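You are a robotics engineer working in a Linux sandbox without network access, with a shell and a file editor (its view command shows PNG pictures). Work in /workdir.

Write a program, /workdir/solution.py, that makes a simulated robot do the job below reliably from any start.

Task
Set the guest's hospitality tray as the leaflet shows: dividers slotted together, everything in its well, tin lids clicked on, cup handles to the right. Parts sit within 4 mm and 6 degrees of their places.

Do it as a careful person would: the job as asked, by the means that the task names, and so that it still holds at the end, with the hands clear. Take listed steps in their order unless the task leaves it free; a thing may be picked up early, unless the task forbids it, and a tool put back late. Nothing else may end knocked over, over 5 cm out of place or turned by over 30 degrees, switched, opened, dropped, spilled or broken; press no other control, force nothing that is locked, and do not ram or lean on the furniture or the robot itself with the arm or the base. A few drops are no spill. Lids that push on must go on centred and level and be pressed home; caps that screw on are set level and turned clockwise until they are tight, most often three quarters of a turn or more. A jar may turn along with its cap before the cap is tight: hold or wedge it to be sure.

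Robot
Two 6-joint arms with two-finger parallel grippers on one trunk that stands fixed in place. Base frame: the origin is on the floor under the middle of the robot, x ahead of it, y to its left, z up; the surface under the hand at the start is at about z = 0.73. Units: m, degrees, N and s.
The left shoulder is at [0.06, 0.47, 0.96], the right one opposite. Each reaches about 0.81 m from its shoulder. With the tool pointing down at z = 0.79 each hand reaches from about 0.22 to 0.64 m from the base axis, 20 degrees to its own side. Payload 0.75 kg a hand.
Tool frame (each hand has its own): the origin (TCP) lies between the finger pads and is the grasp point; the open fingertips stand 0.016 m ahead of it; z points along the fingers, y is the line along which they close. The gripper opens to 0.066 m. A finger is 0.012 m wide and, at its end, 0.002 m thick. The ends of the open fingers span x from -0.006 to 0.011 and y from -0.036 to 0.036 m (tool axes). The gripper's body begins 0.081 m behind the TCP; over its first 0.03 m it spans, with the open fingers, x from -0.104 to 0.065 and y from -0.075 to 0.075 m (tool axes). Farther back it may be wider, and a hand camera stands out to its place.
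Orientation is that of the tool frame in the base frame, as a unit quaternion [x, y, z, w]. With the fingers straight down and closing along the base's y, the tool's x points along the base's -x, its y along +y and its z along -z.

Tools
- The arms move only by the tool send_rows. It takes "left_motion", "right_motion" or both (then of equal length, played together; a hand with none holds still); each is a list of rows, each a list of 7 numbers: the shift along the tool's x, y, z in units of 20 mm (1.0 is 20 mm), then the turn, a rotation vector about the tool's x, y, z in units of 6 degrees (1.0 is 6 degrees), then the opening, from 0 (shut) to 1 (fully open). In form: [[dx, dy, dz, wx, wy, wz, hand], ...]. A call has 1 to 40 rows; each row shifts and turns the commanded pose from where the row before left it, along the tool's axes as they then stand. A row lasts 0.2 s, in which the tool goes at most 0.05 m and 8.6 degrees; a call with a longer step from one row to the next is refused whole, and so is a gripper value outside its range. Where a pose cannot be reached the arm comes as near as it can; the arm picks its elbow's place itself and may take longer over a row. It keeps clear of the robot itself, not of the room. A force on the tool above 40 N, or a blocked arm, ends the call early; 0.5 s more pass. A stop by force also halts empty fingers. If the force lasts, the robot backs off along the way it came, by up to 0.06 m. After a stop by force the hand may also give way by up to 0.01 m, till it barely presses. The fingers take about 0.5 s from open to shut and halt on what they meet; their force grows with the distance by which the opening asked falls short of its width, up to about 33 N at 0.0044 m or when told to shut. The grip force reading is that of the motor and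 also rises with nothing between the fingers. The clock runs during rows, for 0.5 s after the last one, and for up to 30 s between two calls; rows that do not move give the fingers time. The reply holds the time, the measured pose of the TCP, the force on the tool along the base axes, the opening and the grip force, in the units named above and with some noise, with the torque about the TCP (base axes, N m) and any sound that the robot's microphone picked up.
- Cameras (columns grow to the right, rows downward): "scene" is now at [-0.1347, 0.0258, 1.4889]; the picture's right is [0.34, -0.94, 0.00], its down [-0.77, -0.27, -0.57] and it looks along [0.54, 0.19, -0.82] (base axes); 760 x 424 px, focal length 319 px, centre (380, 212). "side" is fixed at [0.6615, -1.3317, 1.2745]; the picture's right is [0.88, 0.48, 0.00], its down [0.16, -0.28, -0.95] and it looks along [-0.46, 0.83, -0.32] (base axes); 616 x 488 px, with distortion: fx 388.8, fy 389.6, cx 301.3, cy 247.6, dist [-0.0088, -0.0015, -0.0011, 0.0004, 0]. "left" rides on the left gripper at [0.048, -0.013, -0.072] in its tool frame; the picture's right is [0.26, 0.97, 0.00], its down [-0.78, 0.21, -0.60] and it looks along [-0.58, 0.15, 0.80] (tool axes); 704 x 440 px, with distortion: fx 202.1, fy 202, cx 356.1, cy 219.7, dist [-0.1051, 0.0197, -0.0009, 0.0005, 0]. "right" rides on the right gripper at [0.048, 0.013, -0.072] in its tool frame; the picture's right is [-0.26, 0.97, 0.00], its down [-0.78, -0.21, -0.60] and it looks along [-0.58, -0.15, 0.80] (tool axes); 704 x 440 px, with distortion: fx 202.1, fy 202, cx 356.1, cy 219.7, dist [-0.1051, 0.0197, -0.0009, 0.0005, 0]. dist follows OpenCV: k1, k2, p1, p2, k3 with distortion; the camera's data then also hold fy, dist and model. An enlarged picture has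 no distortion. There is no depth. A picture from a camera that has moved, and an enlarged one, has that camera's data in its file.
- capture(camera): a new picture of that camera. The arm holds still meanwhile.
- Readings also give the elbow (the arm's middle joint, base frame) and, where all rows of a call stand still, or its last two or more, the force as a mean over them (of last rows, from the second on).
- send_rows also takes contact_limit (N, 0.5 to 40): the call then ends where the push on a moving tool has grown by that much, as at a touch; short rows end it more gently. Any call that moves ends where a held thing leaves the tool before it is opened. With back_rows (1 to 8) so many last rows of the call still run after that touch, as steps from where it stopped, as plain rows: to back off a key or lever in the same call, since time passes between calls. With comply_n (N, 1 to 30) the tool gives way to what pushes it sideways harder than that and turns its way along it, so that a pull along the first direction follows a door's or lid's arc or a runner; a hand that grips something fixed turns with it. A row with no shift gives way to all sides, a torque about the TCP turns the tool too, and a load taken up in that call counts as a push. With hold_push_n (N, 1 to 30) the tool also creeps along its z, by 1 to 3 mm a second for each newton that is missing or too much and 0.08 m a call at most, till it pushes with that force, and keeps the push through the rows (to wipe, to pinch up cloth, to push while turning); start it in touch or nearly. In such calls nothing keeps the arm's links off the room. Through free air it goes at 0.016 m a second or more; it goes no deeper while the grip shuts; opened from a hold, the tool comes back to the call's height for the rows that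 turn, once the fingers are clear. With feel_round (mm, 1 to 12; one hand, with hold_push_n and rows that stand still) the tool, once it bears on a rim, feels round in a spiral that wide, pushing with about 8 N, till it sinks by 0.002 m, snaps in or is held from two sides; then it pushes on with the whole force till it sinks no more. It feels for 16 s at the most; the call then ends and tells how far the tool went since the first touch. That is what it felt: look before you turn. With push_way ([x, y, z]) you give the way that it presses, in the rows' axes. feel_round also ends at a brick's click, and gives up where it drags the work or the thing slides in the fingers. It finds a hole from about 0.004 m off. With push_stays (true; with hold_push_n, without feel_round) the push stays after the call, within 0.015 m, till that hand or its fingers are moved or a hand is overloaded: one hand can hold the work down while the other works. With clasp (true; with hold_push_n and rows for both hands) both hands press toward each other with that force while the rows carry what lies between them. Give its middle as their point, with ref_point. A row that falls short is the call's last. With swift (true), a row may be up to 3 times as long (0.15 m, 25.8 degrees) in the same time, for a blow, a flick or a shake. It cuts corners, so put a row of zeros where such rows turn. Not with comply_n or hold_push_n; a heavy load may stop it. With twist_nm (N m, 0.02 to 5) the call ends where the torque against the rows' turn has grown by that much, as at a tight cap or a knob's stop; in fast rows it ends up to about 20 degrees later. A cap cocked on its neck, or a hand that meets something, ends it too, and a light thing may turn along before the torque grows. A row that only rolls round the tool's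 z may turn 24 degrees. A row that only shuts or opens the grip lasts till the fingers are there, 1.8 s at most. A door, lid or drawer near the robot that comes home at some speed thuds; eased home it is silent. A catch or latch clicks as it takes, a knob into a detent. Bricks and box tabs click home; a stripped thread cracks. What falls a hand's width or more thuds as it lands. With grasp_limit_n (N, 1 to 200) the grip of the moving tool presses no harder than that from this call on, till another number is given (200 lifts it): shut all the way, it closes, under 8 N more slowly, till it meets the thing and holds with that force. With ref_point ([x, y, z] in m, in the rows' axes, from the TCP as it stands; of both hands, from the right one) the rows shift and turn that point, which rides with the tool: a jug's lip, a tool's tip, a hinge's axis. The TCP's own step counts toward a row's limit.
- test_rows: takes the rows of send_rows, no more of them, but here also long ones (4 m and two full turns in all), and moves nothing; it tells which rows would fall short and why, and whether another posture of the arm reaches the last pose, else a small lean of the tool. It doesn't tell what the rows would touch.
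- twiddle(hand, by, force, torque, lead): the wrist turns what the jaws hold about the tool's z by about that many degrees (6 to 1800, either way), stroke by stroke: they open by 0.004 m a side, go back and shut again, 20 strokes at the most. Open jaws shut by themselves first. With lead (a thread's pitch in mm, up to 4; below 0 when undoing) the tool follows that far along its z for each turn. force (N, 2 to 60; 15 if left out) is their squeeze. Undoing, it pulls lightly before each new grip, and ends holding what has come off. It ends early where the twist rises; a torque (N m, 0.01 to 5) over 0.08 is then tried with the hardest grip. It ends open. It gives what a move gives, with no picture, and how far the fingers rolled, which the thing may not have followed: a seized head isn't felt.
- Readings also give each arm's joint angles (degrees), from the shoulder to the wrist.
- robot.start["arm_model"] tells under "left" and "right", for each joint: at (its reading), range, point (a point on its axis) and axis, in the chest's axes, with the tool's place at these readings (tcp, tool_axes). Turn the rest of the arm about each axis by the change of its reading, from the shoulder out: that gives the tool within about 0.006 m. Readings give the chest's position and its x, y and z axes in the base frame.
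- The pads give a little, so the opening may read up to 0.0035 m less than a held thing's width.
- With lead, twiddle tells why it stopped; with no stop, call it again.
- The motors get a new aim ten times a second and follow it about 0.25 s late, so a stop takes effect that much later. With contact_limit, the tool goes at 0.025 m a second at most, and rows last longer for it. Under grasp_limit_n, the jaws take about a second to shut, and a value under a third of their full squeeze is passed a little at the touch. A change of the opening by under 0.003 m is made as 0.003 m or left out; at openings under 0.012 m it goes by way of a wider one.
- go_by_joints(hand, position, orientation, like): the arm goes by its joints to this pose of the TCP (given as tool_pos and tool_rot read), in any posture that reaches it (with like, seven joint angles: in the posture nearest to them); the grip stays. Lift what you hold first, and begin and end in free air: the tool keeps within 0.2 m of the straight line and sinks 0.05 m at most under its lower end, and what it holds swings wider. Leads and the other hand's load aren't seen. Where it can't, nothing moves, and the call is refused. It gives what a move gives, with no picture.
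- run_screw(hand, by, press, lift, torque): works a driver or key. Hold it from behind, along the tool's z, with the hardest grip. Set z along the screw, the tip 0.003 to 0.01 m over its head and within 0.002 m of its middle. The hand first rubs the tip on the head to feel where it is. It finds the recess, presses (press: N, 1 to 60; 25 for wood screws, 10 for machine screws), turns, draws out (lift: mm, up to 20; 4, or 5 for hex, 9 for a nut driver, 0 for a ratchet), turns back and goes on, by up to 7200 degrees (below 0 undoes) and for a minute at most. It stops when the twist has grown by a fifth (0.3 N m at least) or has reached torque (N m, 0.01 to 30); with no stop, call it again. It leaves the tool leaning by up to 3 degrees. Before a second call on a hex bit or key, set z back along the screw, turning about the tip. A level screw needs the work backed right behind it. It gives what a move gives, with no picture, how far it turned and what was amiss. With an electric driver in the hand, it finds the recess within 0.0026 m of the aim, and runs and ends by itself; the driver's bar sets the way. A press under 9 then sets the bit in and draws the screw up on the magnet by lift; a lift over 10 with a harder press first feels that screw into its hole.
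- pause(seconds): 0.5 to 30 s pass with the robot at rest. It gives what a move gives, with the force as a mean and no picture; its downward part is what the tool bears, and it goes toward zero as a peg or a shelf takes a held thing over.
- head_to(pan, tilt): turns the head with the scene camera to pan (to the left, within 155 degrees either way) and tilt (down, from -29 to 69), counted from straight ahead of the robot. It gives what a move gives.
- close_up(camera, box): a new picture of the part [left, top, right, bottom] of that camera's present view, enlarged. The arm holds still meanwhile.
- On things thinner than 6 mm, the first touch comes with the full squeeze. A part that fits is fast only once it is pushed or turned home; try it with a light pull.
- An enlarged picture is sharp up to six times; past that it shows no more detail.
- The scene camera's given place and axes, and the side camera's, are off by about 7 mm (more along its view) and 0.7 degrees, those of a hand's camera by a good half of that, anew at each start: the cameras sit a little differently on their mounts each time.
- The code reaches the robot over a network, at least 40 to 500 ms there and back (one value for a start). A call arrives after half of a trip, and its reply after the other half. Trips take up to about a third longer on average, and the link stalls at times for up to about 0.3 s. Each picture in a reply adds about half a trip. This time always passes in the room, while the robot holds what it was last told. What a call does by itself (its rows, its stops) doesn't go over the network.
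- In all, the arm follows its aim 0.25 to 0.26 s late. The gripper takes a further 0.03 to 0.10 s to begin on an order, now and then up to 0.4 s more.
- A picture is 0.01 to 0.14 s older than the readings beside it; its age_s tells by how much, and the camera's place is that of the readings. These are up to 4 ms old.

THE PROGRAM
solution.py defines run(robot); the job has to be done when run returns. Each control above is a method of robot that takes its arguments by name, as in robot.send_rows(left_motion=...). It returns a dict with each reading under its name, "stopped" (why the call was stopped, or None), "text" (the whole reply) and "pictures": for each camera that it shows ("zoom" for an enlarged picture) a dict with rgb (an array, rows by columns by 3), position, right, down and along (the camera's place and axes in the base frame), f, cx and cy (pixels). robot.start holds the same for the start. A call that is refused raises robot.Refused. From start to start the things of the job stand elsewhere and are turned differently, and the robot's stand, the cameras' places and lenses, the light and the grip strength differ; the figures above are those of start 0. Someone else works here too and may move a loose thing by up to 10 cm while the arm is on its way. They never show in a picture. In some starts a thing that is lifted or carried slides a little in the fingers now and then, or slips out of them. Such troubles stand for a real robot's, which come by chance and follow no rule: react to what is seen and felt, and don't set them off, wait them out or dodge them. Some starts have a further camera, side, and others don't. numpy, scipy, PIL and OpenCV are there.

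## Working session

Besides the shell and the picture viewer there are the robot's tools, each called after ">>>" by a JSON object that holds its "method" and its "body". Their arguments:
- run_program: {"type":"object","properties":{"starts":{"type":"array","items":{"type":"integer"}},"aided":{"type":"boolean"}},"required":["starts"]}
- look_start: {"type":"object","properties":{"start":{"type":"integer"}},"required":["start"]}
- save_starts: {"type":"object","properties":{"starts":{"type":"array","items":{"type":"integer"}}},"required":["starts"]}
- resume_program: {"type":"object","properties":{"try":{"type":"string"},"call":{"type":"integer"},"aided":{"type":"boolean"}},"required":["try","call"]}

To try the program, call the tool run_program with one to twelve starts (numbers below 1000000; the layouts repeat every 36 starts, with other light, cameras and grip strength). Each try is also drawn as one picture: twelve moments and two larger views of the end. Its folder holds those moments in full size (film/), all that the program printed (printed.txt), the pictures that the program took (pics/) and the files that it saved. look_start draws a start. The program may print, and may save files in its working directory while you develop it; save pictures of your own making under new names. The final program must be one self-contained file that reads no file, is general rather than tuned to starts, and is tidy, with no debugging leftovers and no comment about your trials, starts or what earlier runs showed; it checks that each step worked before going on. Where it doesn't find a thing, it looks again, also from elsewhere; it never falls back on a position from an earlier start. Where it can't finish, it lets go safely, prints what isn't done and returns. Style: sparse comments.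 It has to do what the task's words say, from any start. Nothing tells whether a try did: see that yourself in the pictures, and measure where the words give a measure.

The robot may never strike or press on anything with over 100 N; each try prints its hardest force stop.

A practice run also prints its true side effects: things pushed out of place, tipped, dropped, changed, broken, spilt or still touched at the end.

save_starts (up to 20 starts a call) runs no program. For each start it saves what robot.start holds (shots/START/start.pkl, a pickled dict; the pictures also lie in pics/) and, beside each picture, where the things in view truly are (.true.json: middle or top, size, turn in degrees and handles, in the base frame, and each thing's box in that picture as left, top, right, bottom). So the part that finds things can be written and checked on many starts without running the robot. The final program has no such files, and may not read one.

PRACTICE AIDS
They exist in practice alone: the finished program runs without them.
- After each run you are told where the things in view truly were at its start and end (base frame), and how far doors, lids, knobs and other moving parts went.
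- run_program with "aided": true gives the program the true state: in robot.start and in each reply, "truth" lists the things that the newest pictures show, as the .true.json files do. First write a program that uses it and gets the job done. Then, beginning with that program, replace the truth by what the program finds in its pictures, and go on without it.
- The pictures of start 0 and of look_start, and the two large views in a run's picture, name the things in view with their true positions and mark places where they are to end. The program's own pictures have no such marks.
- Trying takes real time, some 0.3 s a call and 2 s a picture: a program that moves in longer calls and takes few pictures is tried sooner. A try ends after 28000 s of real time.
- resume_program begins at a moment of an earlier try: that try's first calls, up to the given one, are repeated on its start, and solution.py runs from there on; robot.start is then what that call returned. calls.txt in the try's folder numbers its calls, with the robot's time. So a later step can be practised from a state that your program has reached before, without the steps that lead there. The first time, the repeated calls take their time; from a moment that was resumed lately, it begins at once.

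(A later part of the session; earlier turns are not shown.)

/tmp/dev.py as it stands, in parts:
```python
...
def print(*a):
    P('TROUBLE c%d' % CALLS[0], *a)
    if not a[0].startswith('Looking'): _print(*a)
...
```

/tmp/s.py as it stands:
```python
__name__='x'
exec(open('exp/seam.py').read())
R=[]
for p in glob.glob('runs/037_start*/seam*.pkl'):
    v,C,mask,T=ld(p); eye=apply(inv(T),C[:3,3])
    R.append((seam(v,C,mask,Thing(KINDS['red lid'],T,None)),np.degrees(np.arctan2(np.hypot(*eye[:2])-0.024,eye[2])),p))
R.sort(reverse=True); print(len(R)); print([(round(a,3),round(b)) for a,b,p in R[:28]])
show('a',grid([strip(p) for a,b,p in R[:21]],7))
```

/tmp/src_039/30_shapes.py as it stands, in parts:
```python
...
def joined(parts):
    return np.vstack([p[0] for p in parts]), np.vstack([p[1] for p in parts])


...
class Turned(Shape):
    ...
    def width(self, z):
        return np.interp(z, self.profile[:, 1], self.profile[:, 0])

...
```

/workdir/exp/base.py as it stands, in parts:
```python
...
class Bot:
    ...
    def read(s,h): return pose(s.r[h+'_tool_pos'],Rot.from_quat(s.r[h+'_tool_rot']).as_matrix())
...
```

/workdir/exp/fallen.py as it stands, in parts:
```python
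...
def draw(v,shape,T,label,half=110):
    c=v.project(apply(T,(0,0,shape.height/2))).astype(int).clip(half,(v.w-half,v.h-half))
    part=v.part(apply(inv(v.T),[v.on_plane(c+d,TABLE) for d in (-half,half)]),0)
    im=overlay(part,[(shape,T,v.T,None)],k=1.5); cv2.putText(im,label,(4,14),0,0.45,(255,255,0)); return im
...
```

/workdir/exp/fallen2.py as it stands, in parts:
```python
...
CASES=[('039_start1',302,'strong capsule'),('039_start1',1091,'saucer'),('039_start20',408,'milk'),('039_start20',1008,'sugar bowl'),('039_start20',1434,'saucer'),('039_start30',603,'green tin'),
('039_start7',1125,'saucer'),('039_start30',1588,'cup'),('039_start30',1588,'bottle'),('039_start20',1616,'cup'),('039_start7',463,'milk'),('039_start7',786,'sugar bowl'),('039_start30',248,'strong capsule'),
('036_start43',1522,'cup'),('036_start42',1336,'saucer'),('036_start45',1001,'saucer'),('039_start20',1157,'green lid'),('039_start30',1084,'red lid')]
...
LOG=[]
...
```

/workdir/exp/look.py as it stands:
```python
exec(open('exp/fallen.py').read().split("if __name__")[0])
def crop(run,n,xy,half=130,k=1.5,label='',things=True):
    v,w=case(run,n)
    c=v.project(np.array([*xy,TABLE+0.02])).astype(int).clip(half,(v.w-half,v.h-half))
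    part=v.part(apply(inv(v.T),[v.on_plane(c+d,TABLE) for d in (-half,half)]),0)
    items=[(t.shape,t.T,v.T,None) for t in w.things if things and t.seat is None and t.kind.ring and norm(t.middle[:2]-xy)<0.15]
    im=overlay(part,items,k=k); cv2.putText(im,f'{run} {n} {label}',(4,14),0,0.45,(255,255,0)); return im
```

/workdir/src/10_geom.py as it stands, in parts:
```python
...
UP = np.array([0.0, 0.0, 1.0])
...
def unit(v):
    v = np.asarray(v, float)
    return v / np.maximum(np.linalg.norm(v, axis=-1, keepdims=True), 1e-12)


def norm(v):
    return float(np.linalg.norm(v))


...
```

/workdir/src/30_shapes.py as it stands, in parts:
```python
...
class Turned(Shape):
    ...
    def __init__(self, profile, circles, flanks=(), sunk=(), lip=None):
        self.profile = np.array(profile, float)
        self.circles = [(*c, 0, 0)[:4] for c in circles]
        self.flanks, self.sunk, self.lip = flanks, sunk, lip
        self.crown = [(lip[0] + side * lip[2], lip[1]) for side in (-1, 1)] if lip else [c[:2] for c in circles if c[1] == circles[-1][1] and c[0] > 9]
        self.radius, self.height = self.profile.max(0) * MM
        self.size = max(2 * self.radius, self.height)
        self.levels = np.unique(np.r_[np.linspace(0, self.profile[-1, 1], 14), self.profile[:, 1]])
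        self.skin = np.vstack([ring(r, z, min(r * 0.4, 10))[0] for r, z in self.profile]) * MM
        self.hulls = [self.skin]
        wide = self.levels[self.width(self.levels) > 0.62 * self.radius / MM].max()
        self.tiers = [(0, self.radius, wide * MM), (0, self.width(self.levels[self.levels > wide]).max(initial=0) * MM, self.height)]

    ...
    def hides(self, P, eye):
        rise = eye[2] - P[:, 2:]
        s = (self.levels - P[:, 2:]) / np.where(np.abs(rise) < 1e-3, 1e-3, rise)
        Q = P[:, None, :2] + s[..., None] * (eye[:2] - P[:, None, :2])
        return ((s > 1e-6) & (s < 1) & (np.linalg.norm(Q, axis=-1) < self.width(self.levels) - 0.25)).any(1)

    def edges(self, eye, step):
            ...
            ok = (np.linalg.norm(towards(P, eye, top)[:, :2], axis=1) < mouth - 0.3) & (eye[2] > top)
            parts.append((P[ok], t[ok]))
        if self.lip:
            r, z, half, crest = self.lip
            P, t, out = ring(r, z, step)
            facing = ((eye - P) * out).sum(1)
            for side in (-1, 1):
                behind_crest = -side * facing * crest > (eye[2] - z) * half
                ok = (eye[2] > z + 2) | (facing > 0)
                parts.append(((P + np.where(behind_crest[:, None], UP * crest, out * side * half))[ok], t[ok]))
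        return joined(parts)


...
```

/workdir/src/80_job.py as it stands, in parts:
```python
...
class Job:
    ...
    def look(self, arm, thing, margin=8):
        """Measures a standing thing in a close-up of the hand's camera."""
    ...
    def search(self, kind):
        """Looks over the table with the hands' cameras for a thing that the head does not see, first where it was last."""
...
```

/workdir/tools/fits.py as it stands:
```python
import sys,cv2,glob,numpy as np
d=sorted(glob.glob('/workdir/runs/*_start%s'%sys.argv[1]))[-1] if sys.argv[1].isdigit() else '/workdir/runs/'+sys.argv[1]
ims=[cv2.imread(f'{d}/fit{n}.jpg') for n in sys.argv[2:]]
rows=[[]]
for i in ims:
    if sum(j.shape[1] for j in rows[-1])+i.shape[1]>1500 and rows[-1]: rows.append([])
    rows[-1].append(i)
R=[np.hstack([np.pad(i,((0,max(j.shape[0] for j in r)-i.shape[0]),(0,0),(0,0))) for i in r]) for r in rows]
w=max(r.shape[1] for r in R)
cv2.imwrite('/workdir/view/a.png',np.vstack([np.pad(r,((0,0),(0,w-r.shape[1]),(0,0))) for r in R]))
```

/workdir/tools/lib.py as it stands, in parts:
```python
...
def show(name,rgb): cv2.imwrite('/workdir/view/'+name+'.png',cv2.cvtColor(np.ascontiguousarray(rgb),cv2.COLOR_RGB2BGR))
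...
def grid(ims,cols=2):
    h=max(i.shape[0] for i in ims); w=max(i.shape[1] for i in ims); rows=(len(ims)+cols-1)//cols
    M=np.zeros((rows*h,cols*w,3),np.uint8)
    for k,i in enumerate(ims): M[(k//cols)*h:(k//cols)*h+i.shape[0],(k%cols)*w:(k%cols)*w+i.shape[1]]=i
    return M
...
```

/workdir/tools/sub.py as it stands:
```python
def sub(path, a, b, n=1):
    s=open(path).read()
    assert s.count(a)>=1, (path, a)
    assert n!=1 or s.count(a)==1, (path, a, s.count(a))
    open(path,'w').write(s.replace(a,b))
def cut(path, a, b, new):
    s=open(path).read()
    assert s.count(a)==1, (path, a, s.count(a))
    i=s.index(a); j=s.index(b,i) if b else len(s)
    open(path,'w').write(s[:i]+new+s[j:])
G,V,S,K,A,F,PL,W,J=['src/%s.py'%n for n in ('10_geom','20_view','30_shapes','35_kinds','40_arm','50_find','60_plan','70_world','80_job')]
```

```bash
cd /workdir; ls runs/042_start13 | tr '\n' ' ' | cut -c1-1500; grep -n "c50[0-9]\|c49[5-9]" runs/042_start13/out.txt | head -30; cat dev/drop.py; sed -n 1,80p dev/common.py
```

```text
calls.txt film film.png fit100.jpg fit101.jpg fit102.jpg fit103.jpg fit1036.jpg fit1037.jpg fit1038.jpg fit1039.jpg fit104.jpg fit1040.jpg fit1041.jpg fit1042.jpg fit1043.jpg fit1044.jpg fit1045.jpg fit1046.jpg fit1047.jpg fit1048.jpg fit1049.jpg fit105.jpg fit1050.jpg fit1051.jpg fit1052.jpg fit1053.jpg fit1054.jpg fit1055.jpg fit1056.jpg fit1057.jpg fit1058.jpg fit1059.jpg fit106.jpg fit1060.jpg fit1061.jpg fit1062.jpg fit1063.jpg fit107.jpg fit108.jpg fit109.jpg fit110.jpg fit111.jpg fit112.jpg fit113.jpg fit114.jpg fit115.jpg fit116.jpg fit117.jpg fit118.jpg fit1186.jpg fit1187.jpg fit1188.jpg fit1189.jpg fit119.jpg fit1190.jpg fit1191.jpg fit1192.jpg fit1193.jpg fit1194.jpg fit1195.jpg fit1196.jpg fit1197.jpg fit1198.jpg fit1199.jpg fit120.jpg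 fit1200.jpg fit1201.jpg fit1202.jpg fit1203.jpg fit1204.jpg fit1205.jpg fit1206.jpg fit1207.jpg fit1208.jpg fit1209.jpg fit121.jpg fit1210.jpg fit1211.jpg fit1212.jpg fit1213.jpg fit122.jpg fit123.jpg fit124.jpg fit125.jpg fit1336.jpg fit1337.jpg fit1338.jpg fit1339.jpg fit1340.jpg fit1341.jpg fit1342.jpg fit1343.jpg fit1344.jpg fit1345.jpg fit1346.jpg fit1347.jpg fit1348.jpg fit1349.jpg fit1350.jpg fit1351.jpg fit1352.jpg fit1353.jpg fit1354.jpg fit1355.jpg fit1356.jpg fit1357.jpg fit1358.jpg fit1359.jpg fit1360.jpg fit1361.jpg fit1362.jpg fit1363.jpg fit1364.jpg fit1365.jpg fit1366.jpg fit1367.jpg fit1368.jpg fit1369.jpg fit1370.jpg fit1371.jpg fit1372.jpg fit1373.jpg fit1374.jpg fit1375.jpg fit1376.jpg fit1377.jpg fit1378.jpg fi
272:    check c495 cup f1280 m0.12 n277 [-0.27  0.01 -0.04  0.    0.   -0.  ]
273:    check c495 cup f1280 m0.19 n282 [ 0.04 -0.41  0.01  0.01  0.    1.41]
274:  FALLEN c495 cup 0.58 [306.06 -19.27 774.79] tilt 60
275:  FALLEN c495 cup 0.58 [312.23 -18.62 767.12] tilt 66
276:  FALLEN c495 cup 0.79 [309.83 -18.21 771.56] tilt 63
277:    check c495 long divider f1280 m0.92 n366 [-0.8   0.42 -0.49 -0.01 -0.03  0.13]
278:    check c495 short divider f1280 m0.85 n277 [ 0.3  -0.35  0.05  0.03  0.01  0.04]
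279:    check c495 sugar lid f1280 m0.89 n99 [-0.18 -0.04 -0.03  0.04  0.03 -0.07]
280:    check c495 saucer f1280 m0.99 n242 [-0.06  1.36  0.14 -0.01  0.02 -0.  ]
281:    check c495 saucer f1280 m0.97 n354 [ 0.12  0.52  0.41  0.05 -0.17 -0.03]
282:SURVEY c495 missing [] open [2, 3, 4]
283:   travel c497 left [266.93  36.72 840.48] err [ 0.87 -0.32  0.66 -0.05 -0.31 -0.14]
284:   travel c501 left [266.93  36.72 819.74] err [-0.68 -0.26 -0.09  0.1   0.12  0.05]
285:     fit200 c502 cup      m0.32 n115 d [-4.03  0.49  1.47 -1.32  2.24  2.82] sd [0.32 0.41 0.42]
286:     fit201 c502 cup      m0.35 n179 d [-4.15  1.    3.41 -0.37  1.69  1.36] sd [0.31 0.41 0.39]
287:     fit202 c502 cup      m0.35 n74 d [-4.05  3.54  4.09 -0.03  0.9   1.28] sd [0.35 0.35 0.38]
288:  HANDLE c502 support 0.18 turned -19
289:     fit203 c502 cup      m0.34 n101 d [-0.48  2.68 -1.03  4.53  5.58  2.52] sd [0.46 0.62 0.72]
290:  HANDLE c502 support 0.08 turned 180
291:     fit204 c502 cup      m0.36 n69 d [ 2.1  -3.62 -1.11 -0.08  1.42  2.95] sd [0.55 0.64 0.51]
292:     fit205 c502 cup      m0.38 n99 d [ 4.09 -8.9  -6.93  2.5  -1.33 -1.24] sd [0.33 0.33 0.51]
293:  HANDLE c502 support 0.12 turned 176
294:     fit206 c502 cup      m0.32 n98 d [-1.5  -0.29 -2.2   4.21  3.38 -2.18] sd [0.78 0.59 0.84]
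295:     fit207 c502 cup      m0.32 n90 d [ 0.65 -4.34 -2.14  1.87  0.88  6.78] sd [0.6  0.4  0.61]
296:     fit208 c502 cup      m0.30 n80 d [-8.04 11.33 10.68 -4.71  3.21 -3.11] sd [0.26 0.42 0.51]
297:     fit209 c502 cup      m0.24 n74 d [-9.35  7.62 15.8   8.05  3.39  7.26] sd [0.33 0.36 0.44]
298:     fit210 c502 cup      m0.24 n62 d [ 2.33 -0.75  4.05  1.43  2.8  -0.49] sd [0.4  0.43 0.45]
299:     fit211 c502 cup      m0.25 n69 d [-11.27   8.79  10.04   5.51  -2.76  12.05] sd [0.51 0.35 0.59]
300:     fit212 c502 cup      m0.30 n85 d [-9.91  8.01 11.18  4.33 -0.54  1.84] sd [0.45 0.31 0.43]
301:     fit213 c502 cup      m0.32 n75 d [-8.76 13.84 13.27  1.26 -3.91 -8.71] sd [0.44 0.93 0.38]
DROPRNG = []
_travel = Job.travel
def travel(job, arm, T, floor=0.0):
    t = arm.held
    if t and not DROPRNG: DROPRNG.append(np.random.default_rng(int(abs(job.world.tray.T[0, 3]) * 1e6)))
    rng = DROPRNG[0] if DROPRNG else None
    if t and (t.kind.ring or DIV) and inspect.stack()[1].function in ('put', 'lay') and DROPPED.count(t.kind.name) < 1 + (t.kind.name in ('cup', 'milk', 'saucer')) and DROPPED[-1:] != [t.kind.name] and rng.random() < PDROP:
        DROPPED.append(t.kind.name)
        path = route(arm, T, job.world.obstacles(), apply(arm.hold, t.shape.skin), floor)
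        k = min(len(path) - 2, int(len(path) * rng.uniform(0.35, 1.0)))
        if k > 1:
            job.parked.discard(arm)
            rows, at = [], arm.chain.forward(arm.aim)[0]
            for i, q in enumerate(path[:k + 2]):
                d = gap(arm.chain.forward(arm.play.lead(q, 0))[0], at)
                n = int(max(norm(d[:3]) / 0.045, norm(d[3:]) / (8 * DEG))) + 1
                for _ in range(n):
                    rows.append([*(at[:3, :3].T @ d[:3] / n / 0.02), *(at[:3, :3].T @ d[3:] / n / (6 * DEG)), 0 if i < k else min(1, (t.grip.width + 0.02) / SPAN)])
                    at = nudge(at, d / n)
            for i in range(0, len(rows), 40): job.link.call('send_rows', **{arm.name + '_motion': np.array(rows[i:i + 40]).tolist()})
            arm.aim = None
            job.link.call('send_rows', **{arm.name + '_motion': [[0] * 6 + [min(1, arm.width / SPAN)]] * 2})
            arm.grip(0)
            P('DROP c%d' % CALLS[0], t.kind.name, 'row %d of %d' % (k, len(path)), (arm.pose @ arm.hold)[:3, 3] * 1000, 'w %.1f' % (arm.width / MM))
            raise Trouble('test drop')
    _travel(job, arm, T, floor)
import inspect
DROPPED = []
Job.travel = travel


import pickle, time, traceback, os
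np.set_printoptions(precision=2, suppress=True, linewidth=200)
LOG = open('out.txt', 'w')
def P(*a): LOG.write(' '.join(map(str, a)) + '\n'); LOG.flush()
def mmdeg(d): return np.r_[d[:3] / MM, d[3:] / DEG].round(2)
CALLS = [0]
_call = Link.call
def call(self, name, **kw):
    q0 = [a.pose for a in self.arms]
    r = _call(self, name, **kw); CALLS[0] += 1
    if name in ('capture', 'close_up'):
        for a, T in zip(self.arms, q0):
            if norm(gap(a.pose, T)[:3]) > 0.00035: P('     drift', a.name, mmdeg(gap(a.pose, T)))
    if r.get('stopped') or any(w in r['text'].lower() for w in ('click', 'thud', 'sound', 'crack')): P('   !!', CALLS[0], name, r.get('stopped'), [l for l in r['text'].split('\n') if any(w in l.lower() for w in ('click', 'thud', 'sound', 'crack'))])
    return r
Link.call = call
_locate = locate
NAME = {round(k.shape.size * 1e5 + k.shape.height * 1e7): k.name.split()[-1] for k in KINDS.values()}
NFIT = [0]
def locate(shape, prior, cov, sights, keep=3):
    f = _locate(shape, prior, cov, sights, keep)
    NFIT[0] += 1
    if CALLS[0] > QUIET[0] and not SURVEYING[0]:
        P('     fit%d c%d %-8s m%.2f n%d d' % (NFIT[0], CALLS[0], NAME.get(round(shape.size * 1e5 + shape.height * 1e7), type(shape).__name__) if hasattr(shape, "height") else "fingers", f.match, f.count), mmdeg(gap(f.T, prior)), 'sd', mmdeg(np.sqrt(np.diag(f.cov)))[:3])
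        if isinstance(shape, TrayShape) and f.match < 0.65: pickle.dump((prior, cov, [(v.rgb, v.f, v.c, v.dist, v.told, C, m) for v, C, m in sights]), open('bad%d.pkl' % NFIT[0], 'wb'))
        if SAVE[0]:
            ims = []
            for view, C, mask in sights:
                k = min(3, 700 / max(view.w, view.h))
                im = (255 * (view.rgb / 255.) ** 0.7)
                if mask is not None: im[mask > 0] = im[mask > 0] * 0.7 + (0, 0, 60)
                im = cv2.resize(im.astype(np.uint8), None, fx=k, fy=k, interpolation=cv2.INTER_CUBIC)
                uv, n, J = sample(shape, f.T, view, C, mask, step_for(shape, f.T, view, C, 3))
                if len(uv):
                    o, w = view.edges(uv, n, 2)
                    for p, a, b in zip(uv, o, w):
                        cv2.circle(im, tuple(np.rint(((p + 0.5) * k - 0.5) * 16).astype(int)), 12, (0, 255, 0) if b > 0 and abs(a) < 1 else (255, 0, 0), -1, cv2.LINE_AA, 4)
                ims.append(im)
            h = max(i.shape[0] for i in ims)
            cv2.imwrite('fit%d.jpg' % NFIT[0], np.hstack([np.pad(i, ((0, h - i.shape[0]), (0, 4), (0, 0))) for i in ims])[..., ::-1])
    return f
QUIET, SAVE = [10 ** 9], [1]
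def traced(cls, name, after):
    f = getattr(cls, name)
    def g(self, *a, **k):
        r = f(self, *a, **k); after(self, r, *a, **k); return r
    setattr(cls, name, g)
def _st(arm, r, T, *a, **k): P('    straight c%d err' % CALLS[0], mmdeg(gap(arm.pose @ (arm.hold if arm.held else np.eye(4)), T @ (arm.hold if arm.held else np.eye(4)))), 'F', arm.force, 'w %.1f' % (arm.width / MM))
traced(Arm, 'straight', _st)
traced(Arm, 'grip', lambda arm, r, *a: P('    grip c%d w %.1f f %.1f' % (CALLS[0], arm.width / MM, arm.link.state[arm.name + '_grip_force'])))
traced(Job, 'travel', lambda job, r, arm, T, *a: P('   travel c%d' % CALLS[0], arm.name, T[:3, 3] * 1000, 'err', mmdeg(gap(arm.pose, T))))
traced(Job, 'judge', lambda job, r, arm, thing, slot: P('  PLACED' if slot.thing or slot not in job.world.slots and slot.base and slot.base.thing else '  MISPLACED', 'c%d' % CALLS[0], slot.kind.name, mmdeg(gap(inv(job.world.tray.T) @ thing.T, slot.seat))[[0, 1, 2, 5]], 'tilt %.1f' % (tilt_of(thing.T) / DEG), 't %.0f' % job.link.state['clock']))
_pick = Job.pick
def pick(job, arm, thing, grip, take, keep):
    T = thing.T @ take
    P('PICK c%d' % CALLS[0], thing.kind.name, arm.name, thing.T[:3, 3] * 1000, 'w%.0f grasp' % (grip.before / MM), take[:3, 3] * 1000, 'lean %.0f' % (tilt_of(T) / DEG), 'q', np.degrees(arm.joints(T)).round())
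    _pick(job, arm, thing, grip, take, keep)
    P('  HELD', mmdeg(gap(arm.hold, inv(keep))), 'w %.1f' % (arm.width / MM))
Job.pick = pick
_put = Job.put
def put(job, arm, slot):
    LAST[0] = arm.held; P('PUT c%d' % CALLS[0], slot.kind.name, slot.seat[:3, 3] * 1000, 'tilt %.0f' % (tilt_of(slot.seat) / DEG)); _put(job, arm, slot)
Job.put = put
_pano = Link.panorama
def panorama(self, *a, **k):
    v = _pano(self, *a, **k)
    if not SURVEYING[0]: return v
    pickle.dump(dict(rgb=v.rgb, f=v.f[0], cx=v.c[0] + .5, cy=v.c[1] + .5, position=v.told[:3, 3], right=v.told[:3, 0], down=v.told[:3, 1], along=v.told[:3, 2]), open('pano.pkl' if not os.path.exists('pano.pkl') else 'pano%d.pkl' % CALLS[0], 'wb'))
    return v
Link.panorama = panorama
STEPS = []
_step = Arm.step
def step_(arm, q, free=True):
    q0 = arm.q.copy(); a0 = None if arm.aim is None else arm.aim.copy()
    _step(arm, q, free)
    STEPS.append(dict(c=CALLS[0], arm=arm.name, q0=q0, want=np.array(q), q=arm.q.copy(), aim=arm.aim.copy(), a0=a0, free=free, held=arm.held and arm.held.kind.name, F=arm.force))
    if len(STEPS) % 10 == 0: pickle.dump(STEPS, open('steps.pkl', 'wb'))
    if VERBOSE[0]:
```

```bash
cd /workdir; python tools/fits.py 042_start13 200 201 203; cat exp/fallen.py | head -40; cat exp/fallen2.py exp/fallen3.py; sed -n 1,60p tools/lib.py
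```

```text
exec(open('tools/lib.py').read())
import time
def case(run,n):
    v=View(pickle.load(open(f'runs/{run}/pano{n}.pkl','rb'))); d=pickle.load(open(f'runs/{run}/world{n}.pkl','rb')); v.T=d['head']
    job=Job(FakeRobot(int(run.split('start')[1]))); w=job.world
    w.things=[Thing(KINDS[k],T,spread(1,1)) for k,T in d['things']]; w.tray=w.things[0]; w.fixtures=d['fixtures']; w.head=d['head']
    for t,s in zip(w.things,d['seats']):
        t.seat=s
        for slot in w.slots:
            if s is not None and slot.kind.shape is t.kind.shape and norm((s-slot.seat)[:3,3])<0.01: t.hidden=slot.hides
    return v,w
def draw(v,shape,T,label,half=110):
    c=v.project(apply(T,(0,0,shape.height/2))).astype(int).clip(half,(v.w-half,v.h-half))
    part=v.part(apply(inv(v.T),[v.on_plane(c+d,TABLE) for d in (-half,half)]),0)
    im=overlay(part,[(shape,T,v.T,None)],k=1.5); cv2.putText(im,label,(4,14),0,0.45,(255,255,0)); return im
if __name__=='__main__':
    ims=[]
    for run,n,name,drop,xy in (('036_start43',1522,'cup',None,(0.36,0.15)),('036_start42',1336,'saucer',None,(0.3,0.2)),('036_start45',1001,'saucer',None,(0.3,0.1)),
        ('036_start43',1522,'saucer',1,(0.36,0.15)),('036_start42',1336,'cup',None,(0.35,0.0)),('036_start42',1336,'milk',None,(0.35,0.0)),('036_start42',1336,'green lid',None,(0.35,0.0)),('036_start42',1336,'sugar lid',None,(0.35,0.0)),('036_start42',1336,'bottle',None,(0.35,0.0)),('036_start42',1336,'mild capsule',None,(0.35,-0.1)),('036_start42',1336,'sugar bowl',None,(0.35,0.0)),('036_start42',1336,'red tin',None,(0.35,0.0))):
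        v,w=case(run,n); kind=KINDS[name]
        if drop: w.things.remove(max((t for t in w.things if t.kind is kind),key=lambda t:t.T[1,3]))
        t0=time.time(); rest=unexplained(v,w.things); t1=time.time()
        r,T=find_fallen(rest,kind,w.things,*xy)
        print(run,name,'%.2f'%r,None if T is None else (T[:3,3]*1000).round(), None if T is None else round(np.degrees(np.arccos(T[2,2]))),'%.1f %.1f s'%(t1-t0,time.time()-t1))
        if T is not None: ims.append(draw(v,BODIES.get(kind.shape,kind.shape),T,'%s %.2f'%(name,r)))
    show('a',grid(ims,4))
exec(open('/workdir/exp/look.py').read())
CASES=[('039_start1',302,'strong capsule'),('039_start1',1091,'saucer'),('039_start20',408,'milk'),('039_start20',1008,'sugar bowl'),('039_start20',1434,'saucer'),('039_start30',603,'green tin'),
('039_start7',1125,'saucer'),('039_start30',1588,'cup'),('039_start30',1588,'bottle'),('039_start20',1616,'cup'),('039_start7',463,'milk'),('039_start7',786,'sugar bowl'),('039_start30',248,'strong capsule'),
('036_start43',1522,'cup'),('036_start42',1336,'saucer'),('036_start45',1001,'saucer'),('039_start20',1157,'green lid'),('039_start30',1084,'red lid')]
_fit=fit_fallen
LOG=[]
def fit_fallen(view,kind,things,x,y,z):
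    r=_fit(view,kind,things,x,y,z); LOG.append((round(x*1000),round(y*1000),round(float(r[1]),2))); return r
def one(c):
    run,n,name=c
    v,w=case(run,n); kind=KINDS[name]
    w.things=[t for t in w.things if t is w.tray or not t.fallen]
    b=View(pickle.load(open(f'runs/{run}/pano.pkl','rb')))
    t0=time.time(); LOG.clear()
    import re
    lines=open(f'runs/{run}/out.txt').read().split('SURVEY c%d '%n)[0].split('\n')
    at=[l for l in lines if l.startswith('DROP') or 'travel' in l or 'PICK' in l]
    d=[l for l in at if l.startswith('DROP') and name in l] or [l for l in at if 'PICK' in l and name in l] or [l for l in at if l.startswith('DROP')]
    xy=np.array(re.search(r'\[([^]]*)\]',d[-1]).group(1).split(),float)/1000
    seats=[(w.tray.T@s.seat)[:3,3] for s in w.slots if s.kind is kind and s.base]
    t=find_fallen(unexplained(v,w.things,b),Thing(kind,pose(xy),None),w.things,seats,AREA)
    txt=f'{run} {name} {LOG} %.0f s '%(time.time()-t0)+(str((t.middle*1000).round())+' tilt %.0f'%np.degrees(np.arccos(t.T[2,2])) if t else 'none')
    return txt, draw(v,t.shape,t.T,'%s %.2f'%(name,max(l[2] for l in LOG)),75) if t else np.zeros((10,10,3),np.uint8)
if __name__=='__main__':
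    import multiprocessing as mp
    cv2.setNumThreads(1)
    with mp.get_context('fork').Pool(2) as p: R=p.map(one,CASES,1)
    for t,_ in R: print(t)
    show('a',grid([r[1] for r in R],6))
exec(open('/workdir/exp/look.py').read())
C=[('039_start30',603,610,'green tin'),('039_start30',248,254,'strong capsule'),('039_start1',343,347,'strong capsule'),('039_start7',463,469,'milk'),('039_start7',786,789,'sugar bowl'),('039_start20',1008,1015,'sugar bowl'),('039_start20',1616,1622,'cup')]
def one(c):
    run,n,call,name=c
    v,w=case(run,n); kind=KINDS[name]
    t=[t for t in w.things if t.kind is kind and t.fallen][0]
    view=load(pic_of(run,call)); t0=time.time()
    p=view.on_plane(np.array([view.w,view.h])/2,t.middle[2])
    f,r=fit_fallen(view,kind,[],*p[:2],t.T[2,3] if 0 else apply(t.T,t.shape.skin)[:,2].min())
    im=overlay(view,[(f.shape,f.T,view.T,None)] if f else [],k=0.6)
    return '%s %s %.2f tilt %.0f (head %.0f) %.0f s'%(run,name,r,np.degrees(np.arccos(f.T[2,2])) if f else -1,np.degrees(np.arccos(t.T[2,2])),time.time()-t0),im
import multiprocessing as mp
cv2.setNumThreads(1)
with mp.get_context('fork').Pool(2) as p: R=p.map(one,C,1)
for t,_ in R: print(t)
show('a',grid([r[1] for r in R],3))
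import glob, json, pickle, sys
for f in sorted(glob.glob('/workdir/src/*.py')):
    exec(compile(open(f).read(), f, 'exec'), globals())
np.set_printoptions(precision=4, suppress=True, linewidth=200)
def loadpic(path):
    p=json.load(open(path.replace('.png','.json')))
    p['rgb']=cv2.cvtColor(cv2.imread(path),cv2.COLOR_BGR2RGB)
    return p
def load(path): return View(loadpic(path))
def show(name,rgb): cv2.imwrite('/workdir/view/'+name+'.png',cv2.cvtColor(np.ascontiguousarray(rgb),cv2.COLOR_RGB2BGR))
def overlay(view,items,k=1.5,gamma=0.7,crop=None):
    im=cv2.resize((255*(view.rgb/255.)**gamma).astype(np.uint8),None,fx=k,fy=k,interpolation=cv2.INTER_CUBIC)
    for shape,T,C,mask in items:
        uv,n,J=sample(shape,T,view,C,mask,step_for(shape,T,view,C,3))
        if not len(uv): continue
        o,w=view.edges(uv,n,2)
        for p,a,b in zip(uv,o,w):
            cv2.circle(im,tuple(np.rint(((p+0.5)*k-0.5)*16).astype(int)),10,(0,255,0) if b>0 and abs(a)<1 else (255,0,0),-1,cv2.LINE_AA,4)
    if crop: im=im[int(crop[1]*k):int(crop[3]*k),int(crop[0]*k):int(crop[2]*k)]
    return im
def grid(ims,cols=2):
    h=max(i.shape[0] for i in ims); w=max(i.shape[1] for i in ims); rows=(len(ims)+cols-1)//cols
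    M=np.zeros((rows*h,cols*w,3),np.uint8)
    for k,i in enumerate(ims): M[(k//cols)*h:(k//cols)*h+i.shape[0],(k%cols)*w:(k%cols)*w+i.shape[1]]=i
    return M
def mmdeg(d): return np.r_[d[:3]/MM,d[3:]/DEG].round(2)
def pano(s):
    return View(pickle.load(open(sorted(glob.glob(f'/workdir/runs/*_start{s}/pano.pkl'))[-1],'rb')))
class FakeRobot:
    Refused = RuntimeError
    def __init__(self, s): self.start = pickle.load(open(f'/workdir/shots/{s % 36}/start.pkl', 'rb'))
def offline(s, done=0):
    job = Job(FakeRobot(s)); w = job.world
    d = pickle.load(open(sorted(glob.glob(f'/workdir/runs/*_start{s}/world.pkl'))[-1], 'rb'))
    w.things = [Thing(KINDS[n], T, spread(1, 1)) for n, T in d['things']]; w.tray = w.things[0]; w.fixtures = d['fixtures']
    for slot in w.slots[:done]: seat(w, slot)
    return job
def seat(w, slot, t=None):
    t = t or [t for t in w.things if t.kind is slot.kind and t.seat is None][0]
    t.seat, slot.thing = slot.seat, t; w.follow_tray()
def surveyed(): return sorted({int(p.split('_start')[1].split('/')[0]) for p in glob.glob('/workdir/runs/*/world.pkl')})
def restore(run, n=''):
    s = int(run.split('start')[1]); job = Job(FakeRobot(s)); w = job.world
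    d = pickle.load(open(f'/workdir/runs/{run}/world{n}.pkl', 'rb'))
    w.things = [Thing(KINDS[k], T, spread(1, 1)) for k, T in d['things']]; w.tray = w.things[0]; w.fixtures = d['fixtures']; w.head = d['head']
    for t, seat_ in zip(w.things, d.get('seats', [])):
        t.seat = seat_
        for slot in w.slots:
            if seat_ is not None and slot.kind is t.kind and slot.holds(seat_, 1.5): slot.thing = t
    return job
_pics = {}
def pic_of(run, call):
    if run not in _pics:
        calls = [int(l.split()[0]) for l in open(f'/workdir/runs/{run}/calls.txt') if l.split()[-1] in ('capture', 'close_up')]
        files = sorted((p for p in glob.glob(f'/workdir/runs/{run}/pics/*.png') if not p.split('/')[-1].startswith('000')), key=lambda p: int(p.split('/')[-1].split('_')[0]))
        _pics[run] = dict(zip(calls[::-1], files[::-1]))
    return _pics[run][call]
```

View /workdir/view/a.png

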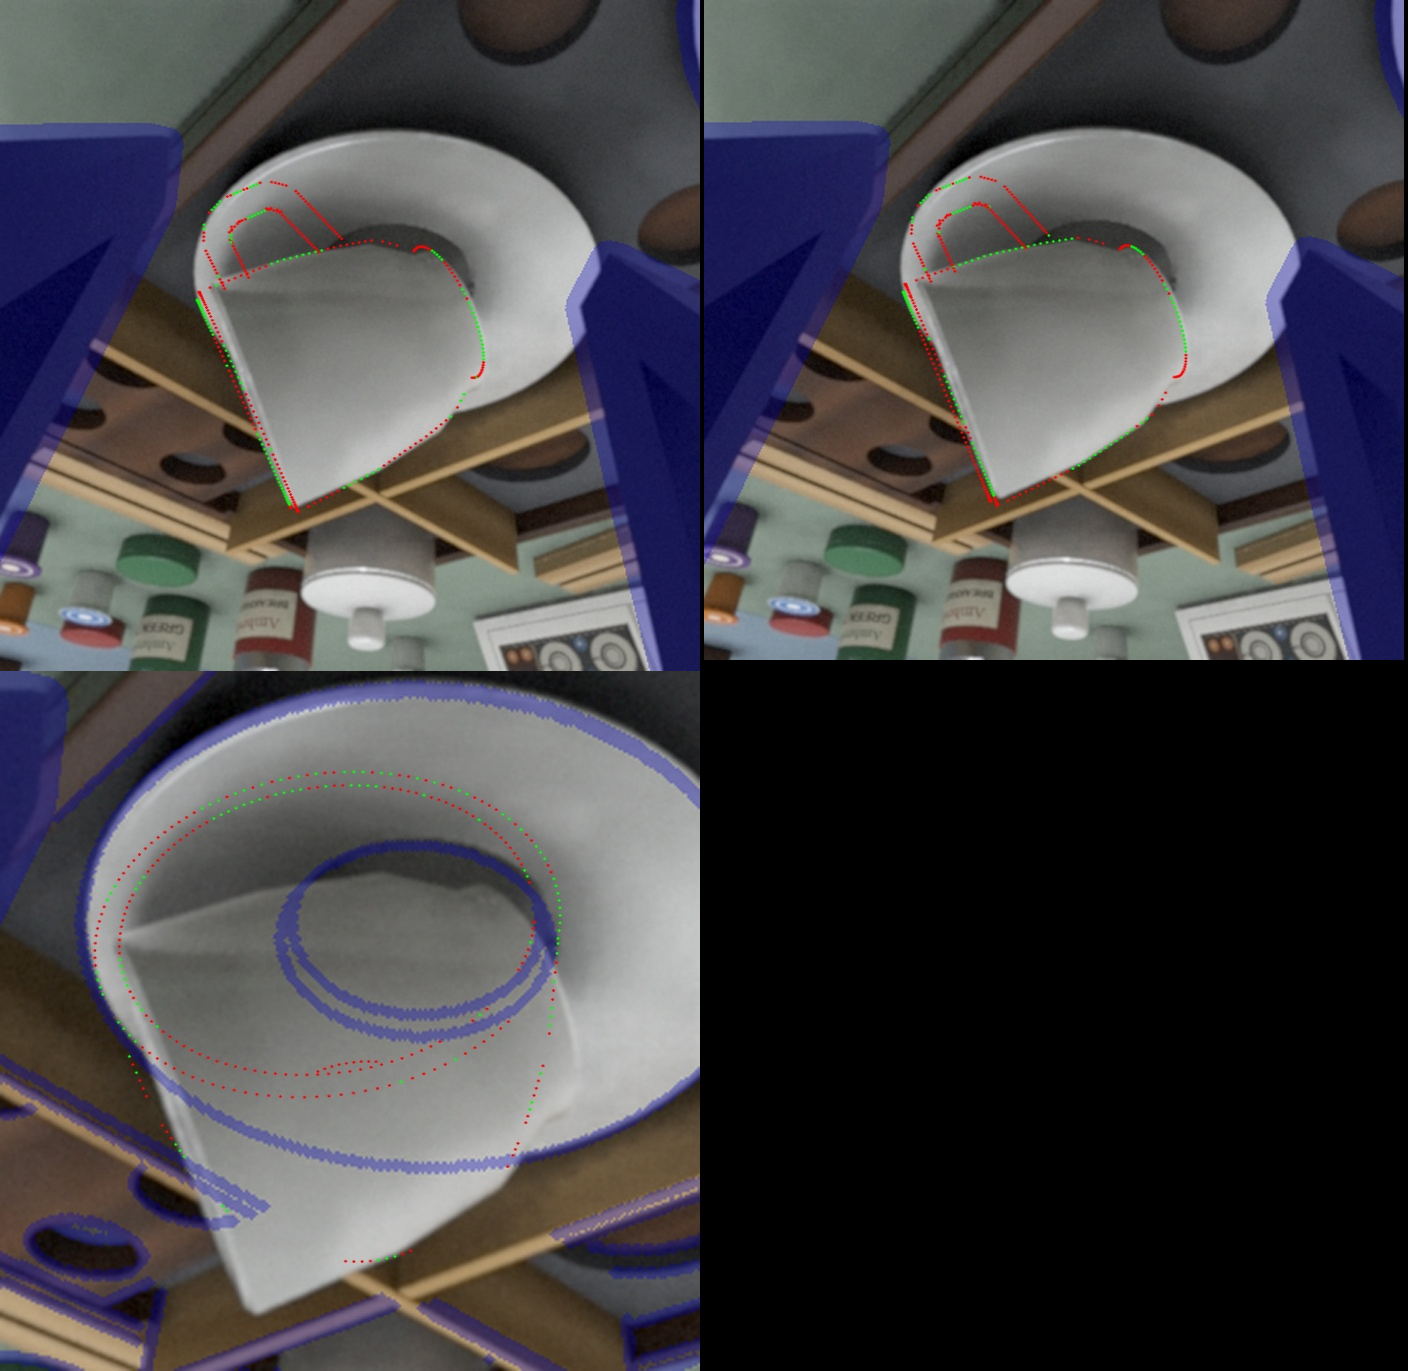

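```bash
cd /workdir; cp -r src /tmp/src_0850; cat > /tmp/e.py <<'EOF'
exec(open('tools/sub.py').read())
sub(S,'''        rise = eye[2] - P[:, 2:]
        s = (self.levels - P[:, 2:]) / np.where(np.abs(rise) < 1e-3, 1e-3, rise)
        Q = P[:, None, :2] + s[..., None] * (eye[:2] - P[:, None, :2])
        return ((s > 1e-6) & (s < 1) & (np.linalg.norm(Q, axis=-1) < self.width(self.levels) - 0.25)).any(1)
''','''        way = eye - P
        nearest = -(P * way)[:, :2].sum(1, keepdims=True) / ((way[:, :2] ** 2).sum(1, keepdims=True) + 1e-9)
        s = np.hstack([(self.levels - P[:, 2:]) / np.where(np.abs(way[:, 2:]) < 1e-3, 1e-3, way[:, 2:]), nearest])
        x, y, z = np.moveaxis(P[:, None] + s[..., None] * way[:, None], -1, 0)
        z = z.round(6)
        return ((s > 1e-6) & (s < 1) & (z >= self.levels[0]) & (z <= self.levels[-1]) & (np.hypot(x, y) < self.width(z) - 0.25)).any(1)
''')
sub(S,'''self.levels = np.unique(np.r_[np.linspace(0, self.profile[-1, 1], 14), self.profile[:, 1]])''','''self.levels = np.unique(np.r_[np.linspace(0, self.profile[-1, 1], 14), self.profile[:, 1]].round(6))''')
sub(S,'''                ok = (eye[2] > z + 2) | (facing > 0)
                parts.append(((P + np.where(behind_crest[:, None], UP * crest, out * side * half))[ok], t[ok]))
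        return joined(parts)
''','''                ok = (eye[2] - z > 0.2 * far) | (side * facing * (eye[2] - z) < 0) | (side < 0) & (facing > 0)
                ok &= (eye[2] > z) | (facing > 0)
                parts.append(((P + np.where(behind_crest[:, None], UP * crest, out * side * half))[ok], t[ok]))
        P, t = joined(parts)
        ok = np.abs((unit(eye - P) * t).sum(1)) < 0.93
        return P[ok], t[ok]
''')
EOF
python /tmp/e.py; cat > exp/c4.py <<'EOF'
exec(open('exp/look.py').read())
import re
C=[('042_start11',591,'sugar bowl'),('042_start11',868,'cup'),('042_start11',1052,'bottle'),('042_start13',981,'bottle'),('042_start10',909,'bottle'),('042_start13',495,'cup')]
ims=[]
for run,n,name in C:
    lines=open(f'runs/{run}/out.txt').read().split('\n')
    d=[l for l in lines if l.startswith('DROP') and name in l and int(l.split()[1][1:])<n][-1]
    xy=np.array(re.search(r'\[([^]]*)\]',d).group(1).split(),float)[:2]/1000
    print(d)
    ims.append(crop(run,n,xy,170,1.4,name,False))
show('a',grid(ims,3))
EOF
python exp/c4.py
```

```text
DROP c577 sugar bowl row 27 of 42 [440.87 -62.56 940.63] w 0.8
DROP c854 cup row 9 of 14 [347.77 177.42 801.77] w 0.0
DROP c1037 bottle row 10 of 12 [450.05 135.2  760.1 ] w 0.0
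DROP c966 bottle row 6 of 11 [455.14 104.64 774.18] w 0.0
DROP c894 bottle row 7 of 13 [515.77 178.47 771.3 ] w 0.0
DROP c481 cup row 19 of 23 [316.45 -12.47 812.32] w 0.0
```

View /workdir/view/a.png

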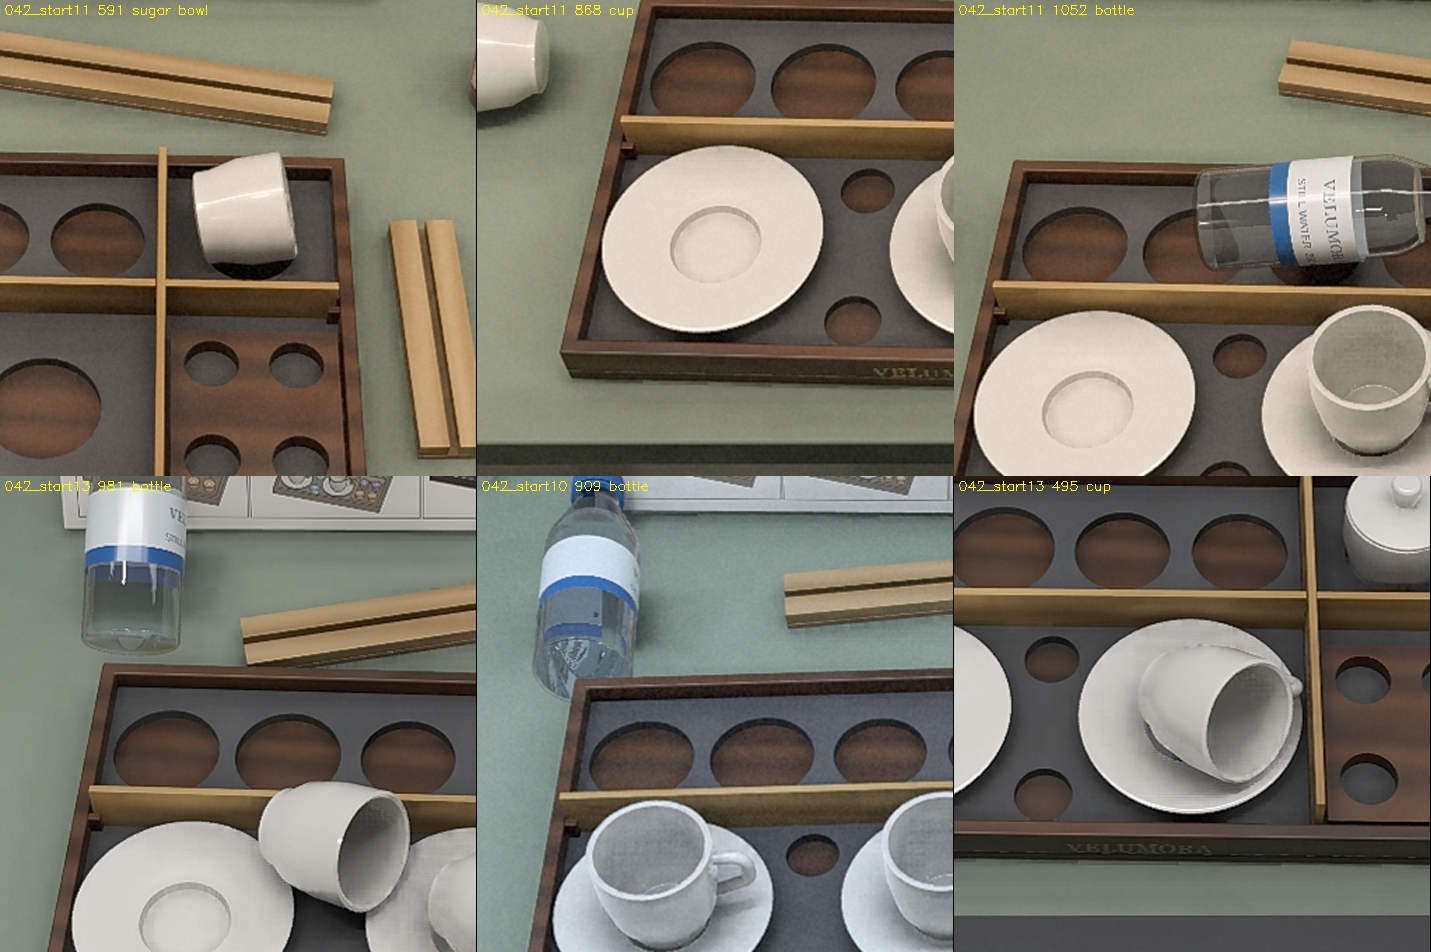

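```bash
cd /workdir; python - <<'EOF'
s=open('exp/fallen2.py').read()
s=s.replace("('039_start30',1084,'red lid')]","('039_start30',1084,'red lid'),\n('042_start11',591,'sugar bowl'),('042_start11',868,'cup'),('042_start11',1052,'bottle'),('042_start13',981,'bottle'),('042_start10',909,'bottle'),('042_start13',495,'cup'),('042_start13',981,'cup')]\nif len(sys.argv)>1: CASES=[CASES[int(i)] for i in sys.argv[1:]]")
s=s.replace("max(l[2] for l in LOG)),75)","max(l[2] for l in LOG)),75 if name!='bottle' else 150)[:,:] if name!='bottle' else cv2.resize(draw(v,t.shape,t.T,'%s %.2f'%(name,max(l[2] for l in LOG)),150),(225,225),interpolation=cv2.INTER_AREA)").replace("return txt, draw(","return txt, (draw(").replace("INTER_AREA) if t else","INTER_AREA)) if t else")
open('exp/fallen2.py','w').write(s)
EOF
time python exp/fallen2.py
```

```text
039_start1 strong capsule [(374, -276, 0.67)] 3 s [ 371. -276.  758.] tilt 64
039_start1 saucer [(370, -12, 0.95)] 5 s [365. -11. 753.] tilt 8
039_start20 milk [(410, -46, 0.52), (655, 144, 0.27), (371, -250, 0.15), (587, -87, 0.14)] 9 s [413. -49. 757.] tilt 90
039_start20 sugar bowl [(596, 429, 0.7)] 3 s [610. 445. 760.] tilt 77
039_start20 saucer [(414, 267, 0.73)] 5 s [442. 300. 750.] tilt 22
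039_start30 green tin [(640, -146, 0.56), (590, -141, 0.56), (611, -186, 0.57), (618, -101, 0.56)] 16 s [ 602. -138.  781.] tilt 57
039_start7 saucer [(476, 234, 0.48), (504, 274, 0.48), (436, 262, 0.47), (431, 213, 0.47)] 17 s [456. 252. 743.] tilt 0
039_start30 cup [(509, 144, 0.7)] 5 s [519. 141. 760.] tilt 81
039_start30 bottle [(683, 194, 0.74)] 7 s [687. 190. 761.] tilt 91
039_start20 cup [(413, 188, 0.68), (587, 376, 0.44), (462, 186, 0.69), (434, 142, 0.68)] 16 s [429. 181. 758.] tilt 85
039_start7 milk [(448, -254, 0.55), (377, -248, 0.06), (524, -240, 0.06), (596, -126, 0.09)] 10 s [ 449. -252.  757.] tilt 88
039_start7 sugar bowl [(425, -62, 0.77)] 4 s [426. -66. 765.] tilt 79
039_start30 strong capsule [(420, -198, 0.74)] 3 s [ 415. -193.  757.] tilt 70
036_start43 cup [(438, 104, 0.79)] 4 s [440. 113. 781.] tilt 10
036_start42 saucer [(300, 202, 0.94)] 5 s [313. 181. 745.] tilt 9
036_start45 saucer [(306, 83, 0.83)] 6 s [299.  65. 756.] tilt 11
039_start20 green lid [(511, -17, 0.03), (562, 49, 0.05), (515, -14, 0.05)] 9 s none
039_start30 red lid [(494, -129, 0.46), (498, -128, 0.34), (548, -134, 0.32)] 8 s [ 487. -127.  802.] tilt 10
042_start11 sugar bowl [(461, -64, 0.55)] 4 s [434. -63. 784.] tilt 80
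042_start11 cup [(346, 178, 0.26), (462, 315, 0.8)] 9 s [461. 313. 753.] tilt 86
042_start11 bottle [(460, 92, 0.27), (472, -15, 0.25), (509, 95, 0.41)] 19 s none
042_start13 bottle [(563, 168, 0.43), (709, 178, 0.34), (564, 218, 0.41)] 19 s [568. 164. 794.] tilt 65
042_start10 bottle [(608, 258, 0.71)] 6 s [615. 258. 762.] tilt 91
042_start13 cup [(314, -12, 0.56), (298, -20, 0.58), (338, -48, 0.79)] 10 s [310. -18. 772.] tilt 63
042_start13 cup [(325, -18, 0.74)] 5 s [322. -29. 771.] tilt 63
real	1m47.371s
user	3m30.458s
sys	0m0.685s
```

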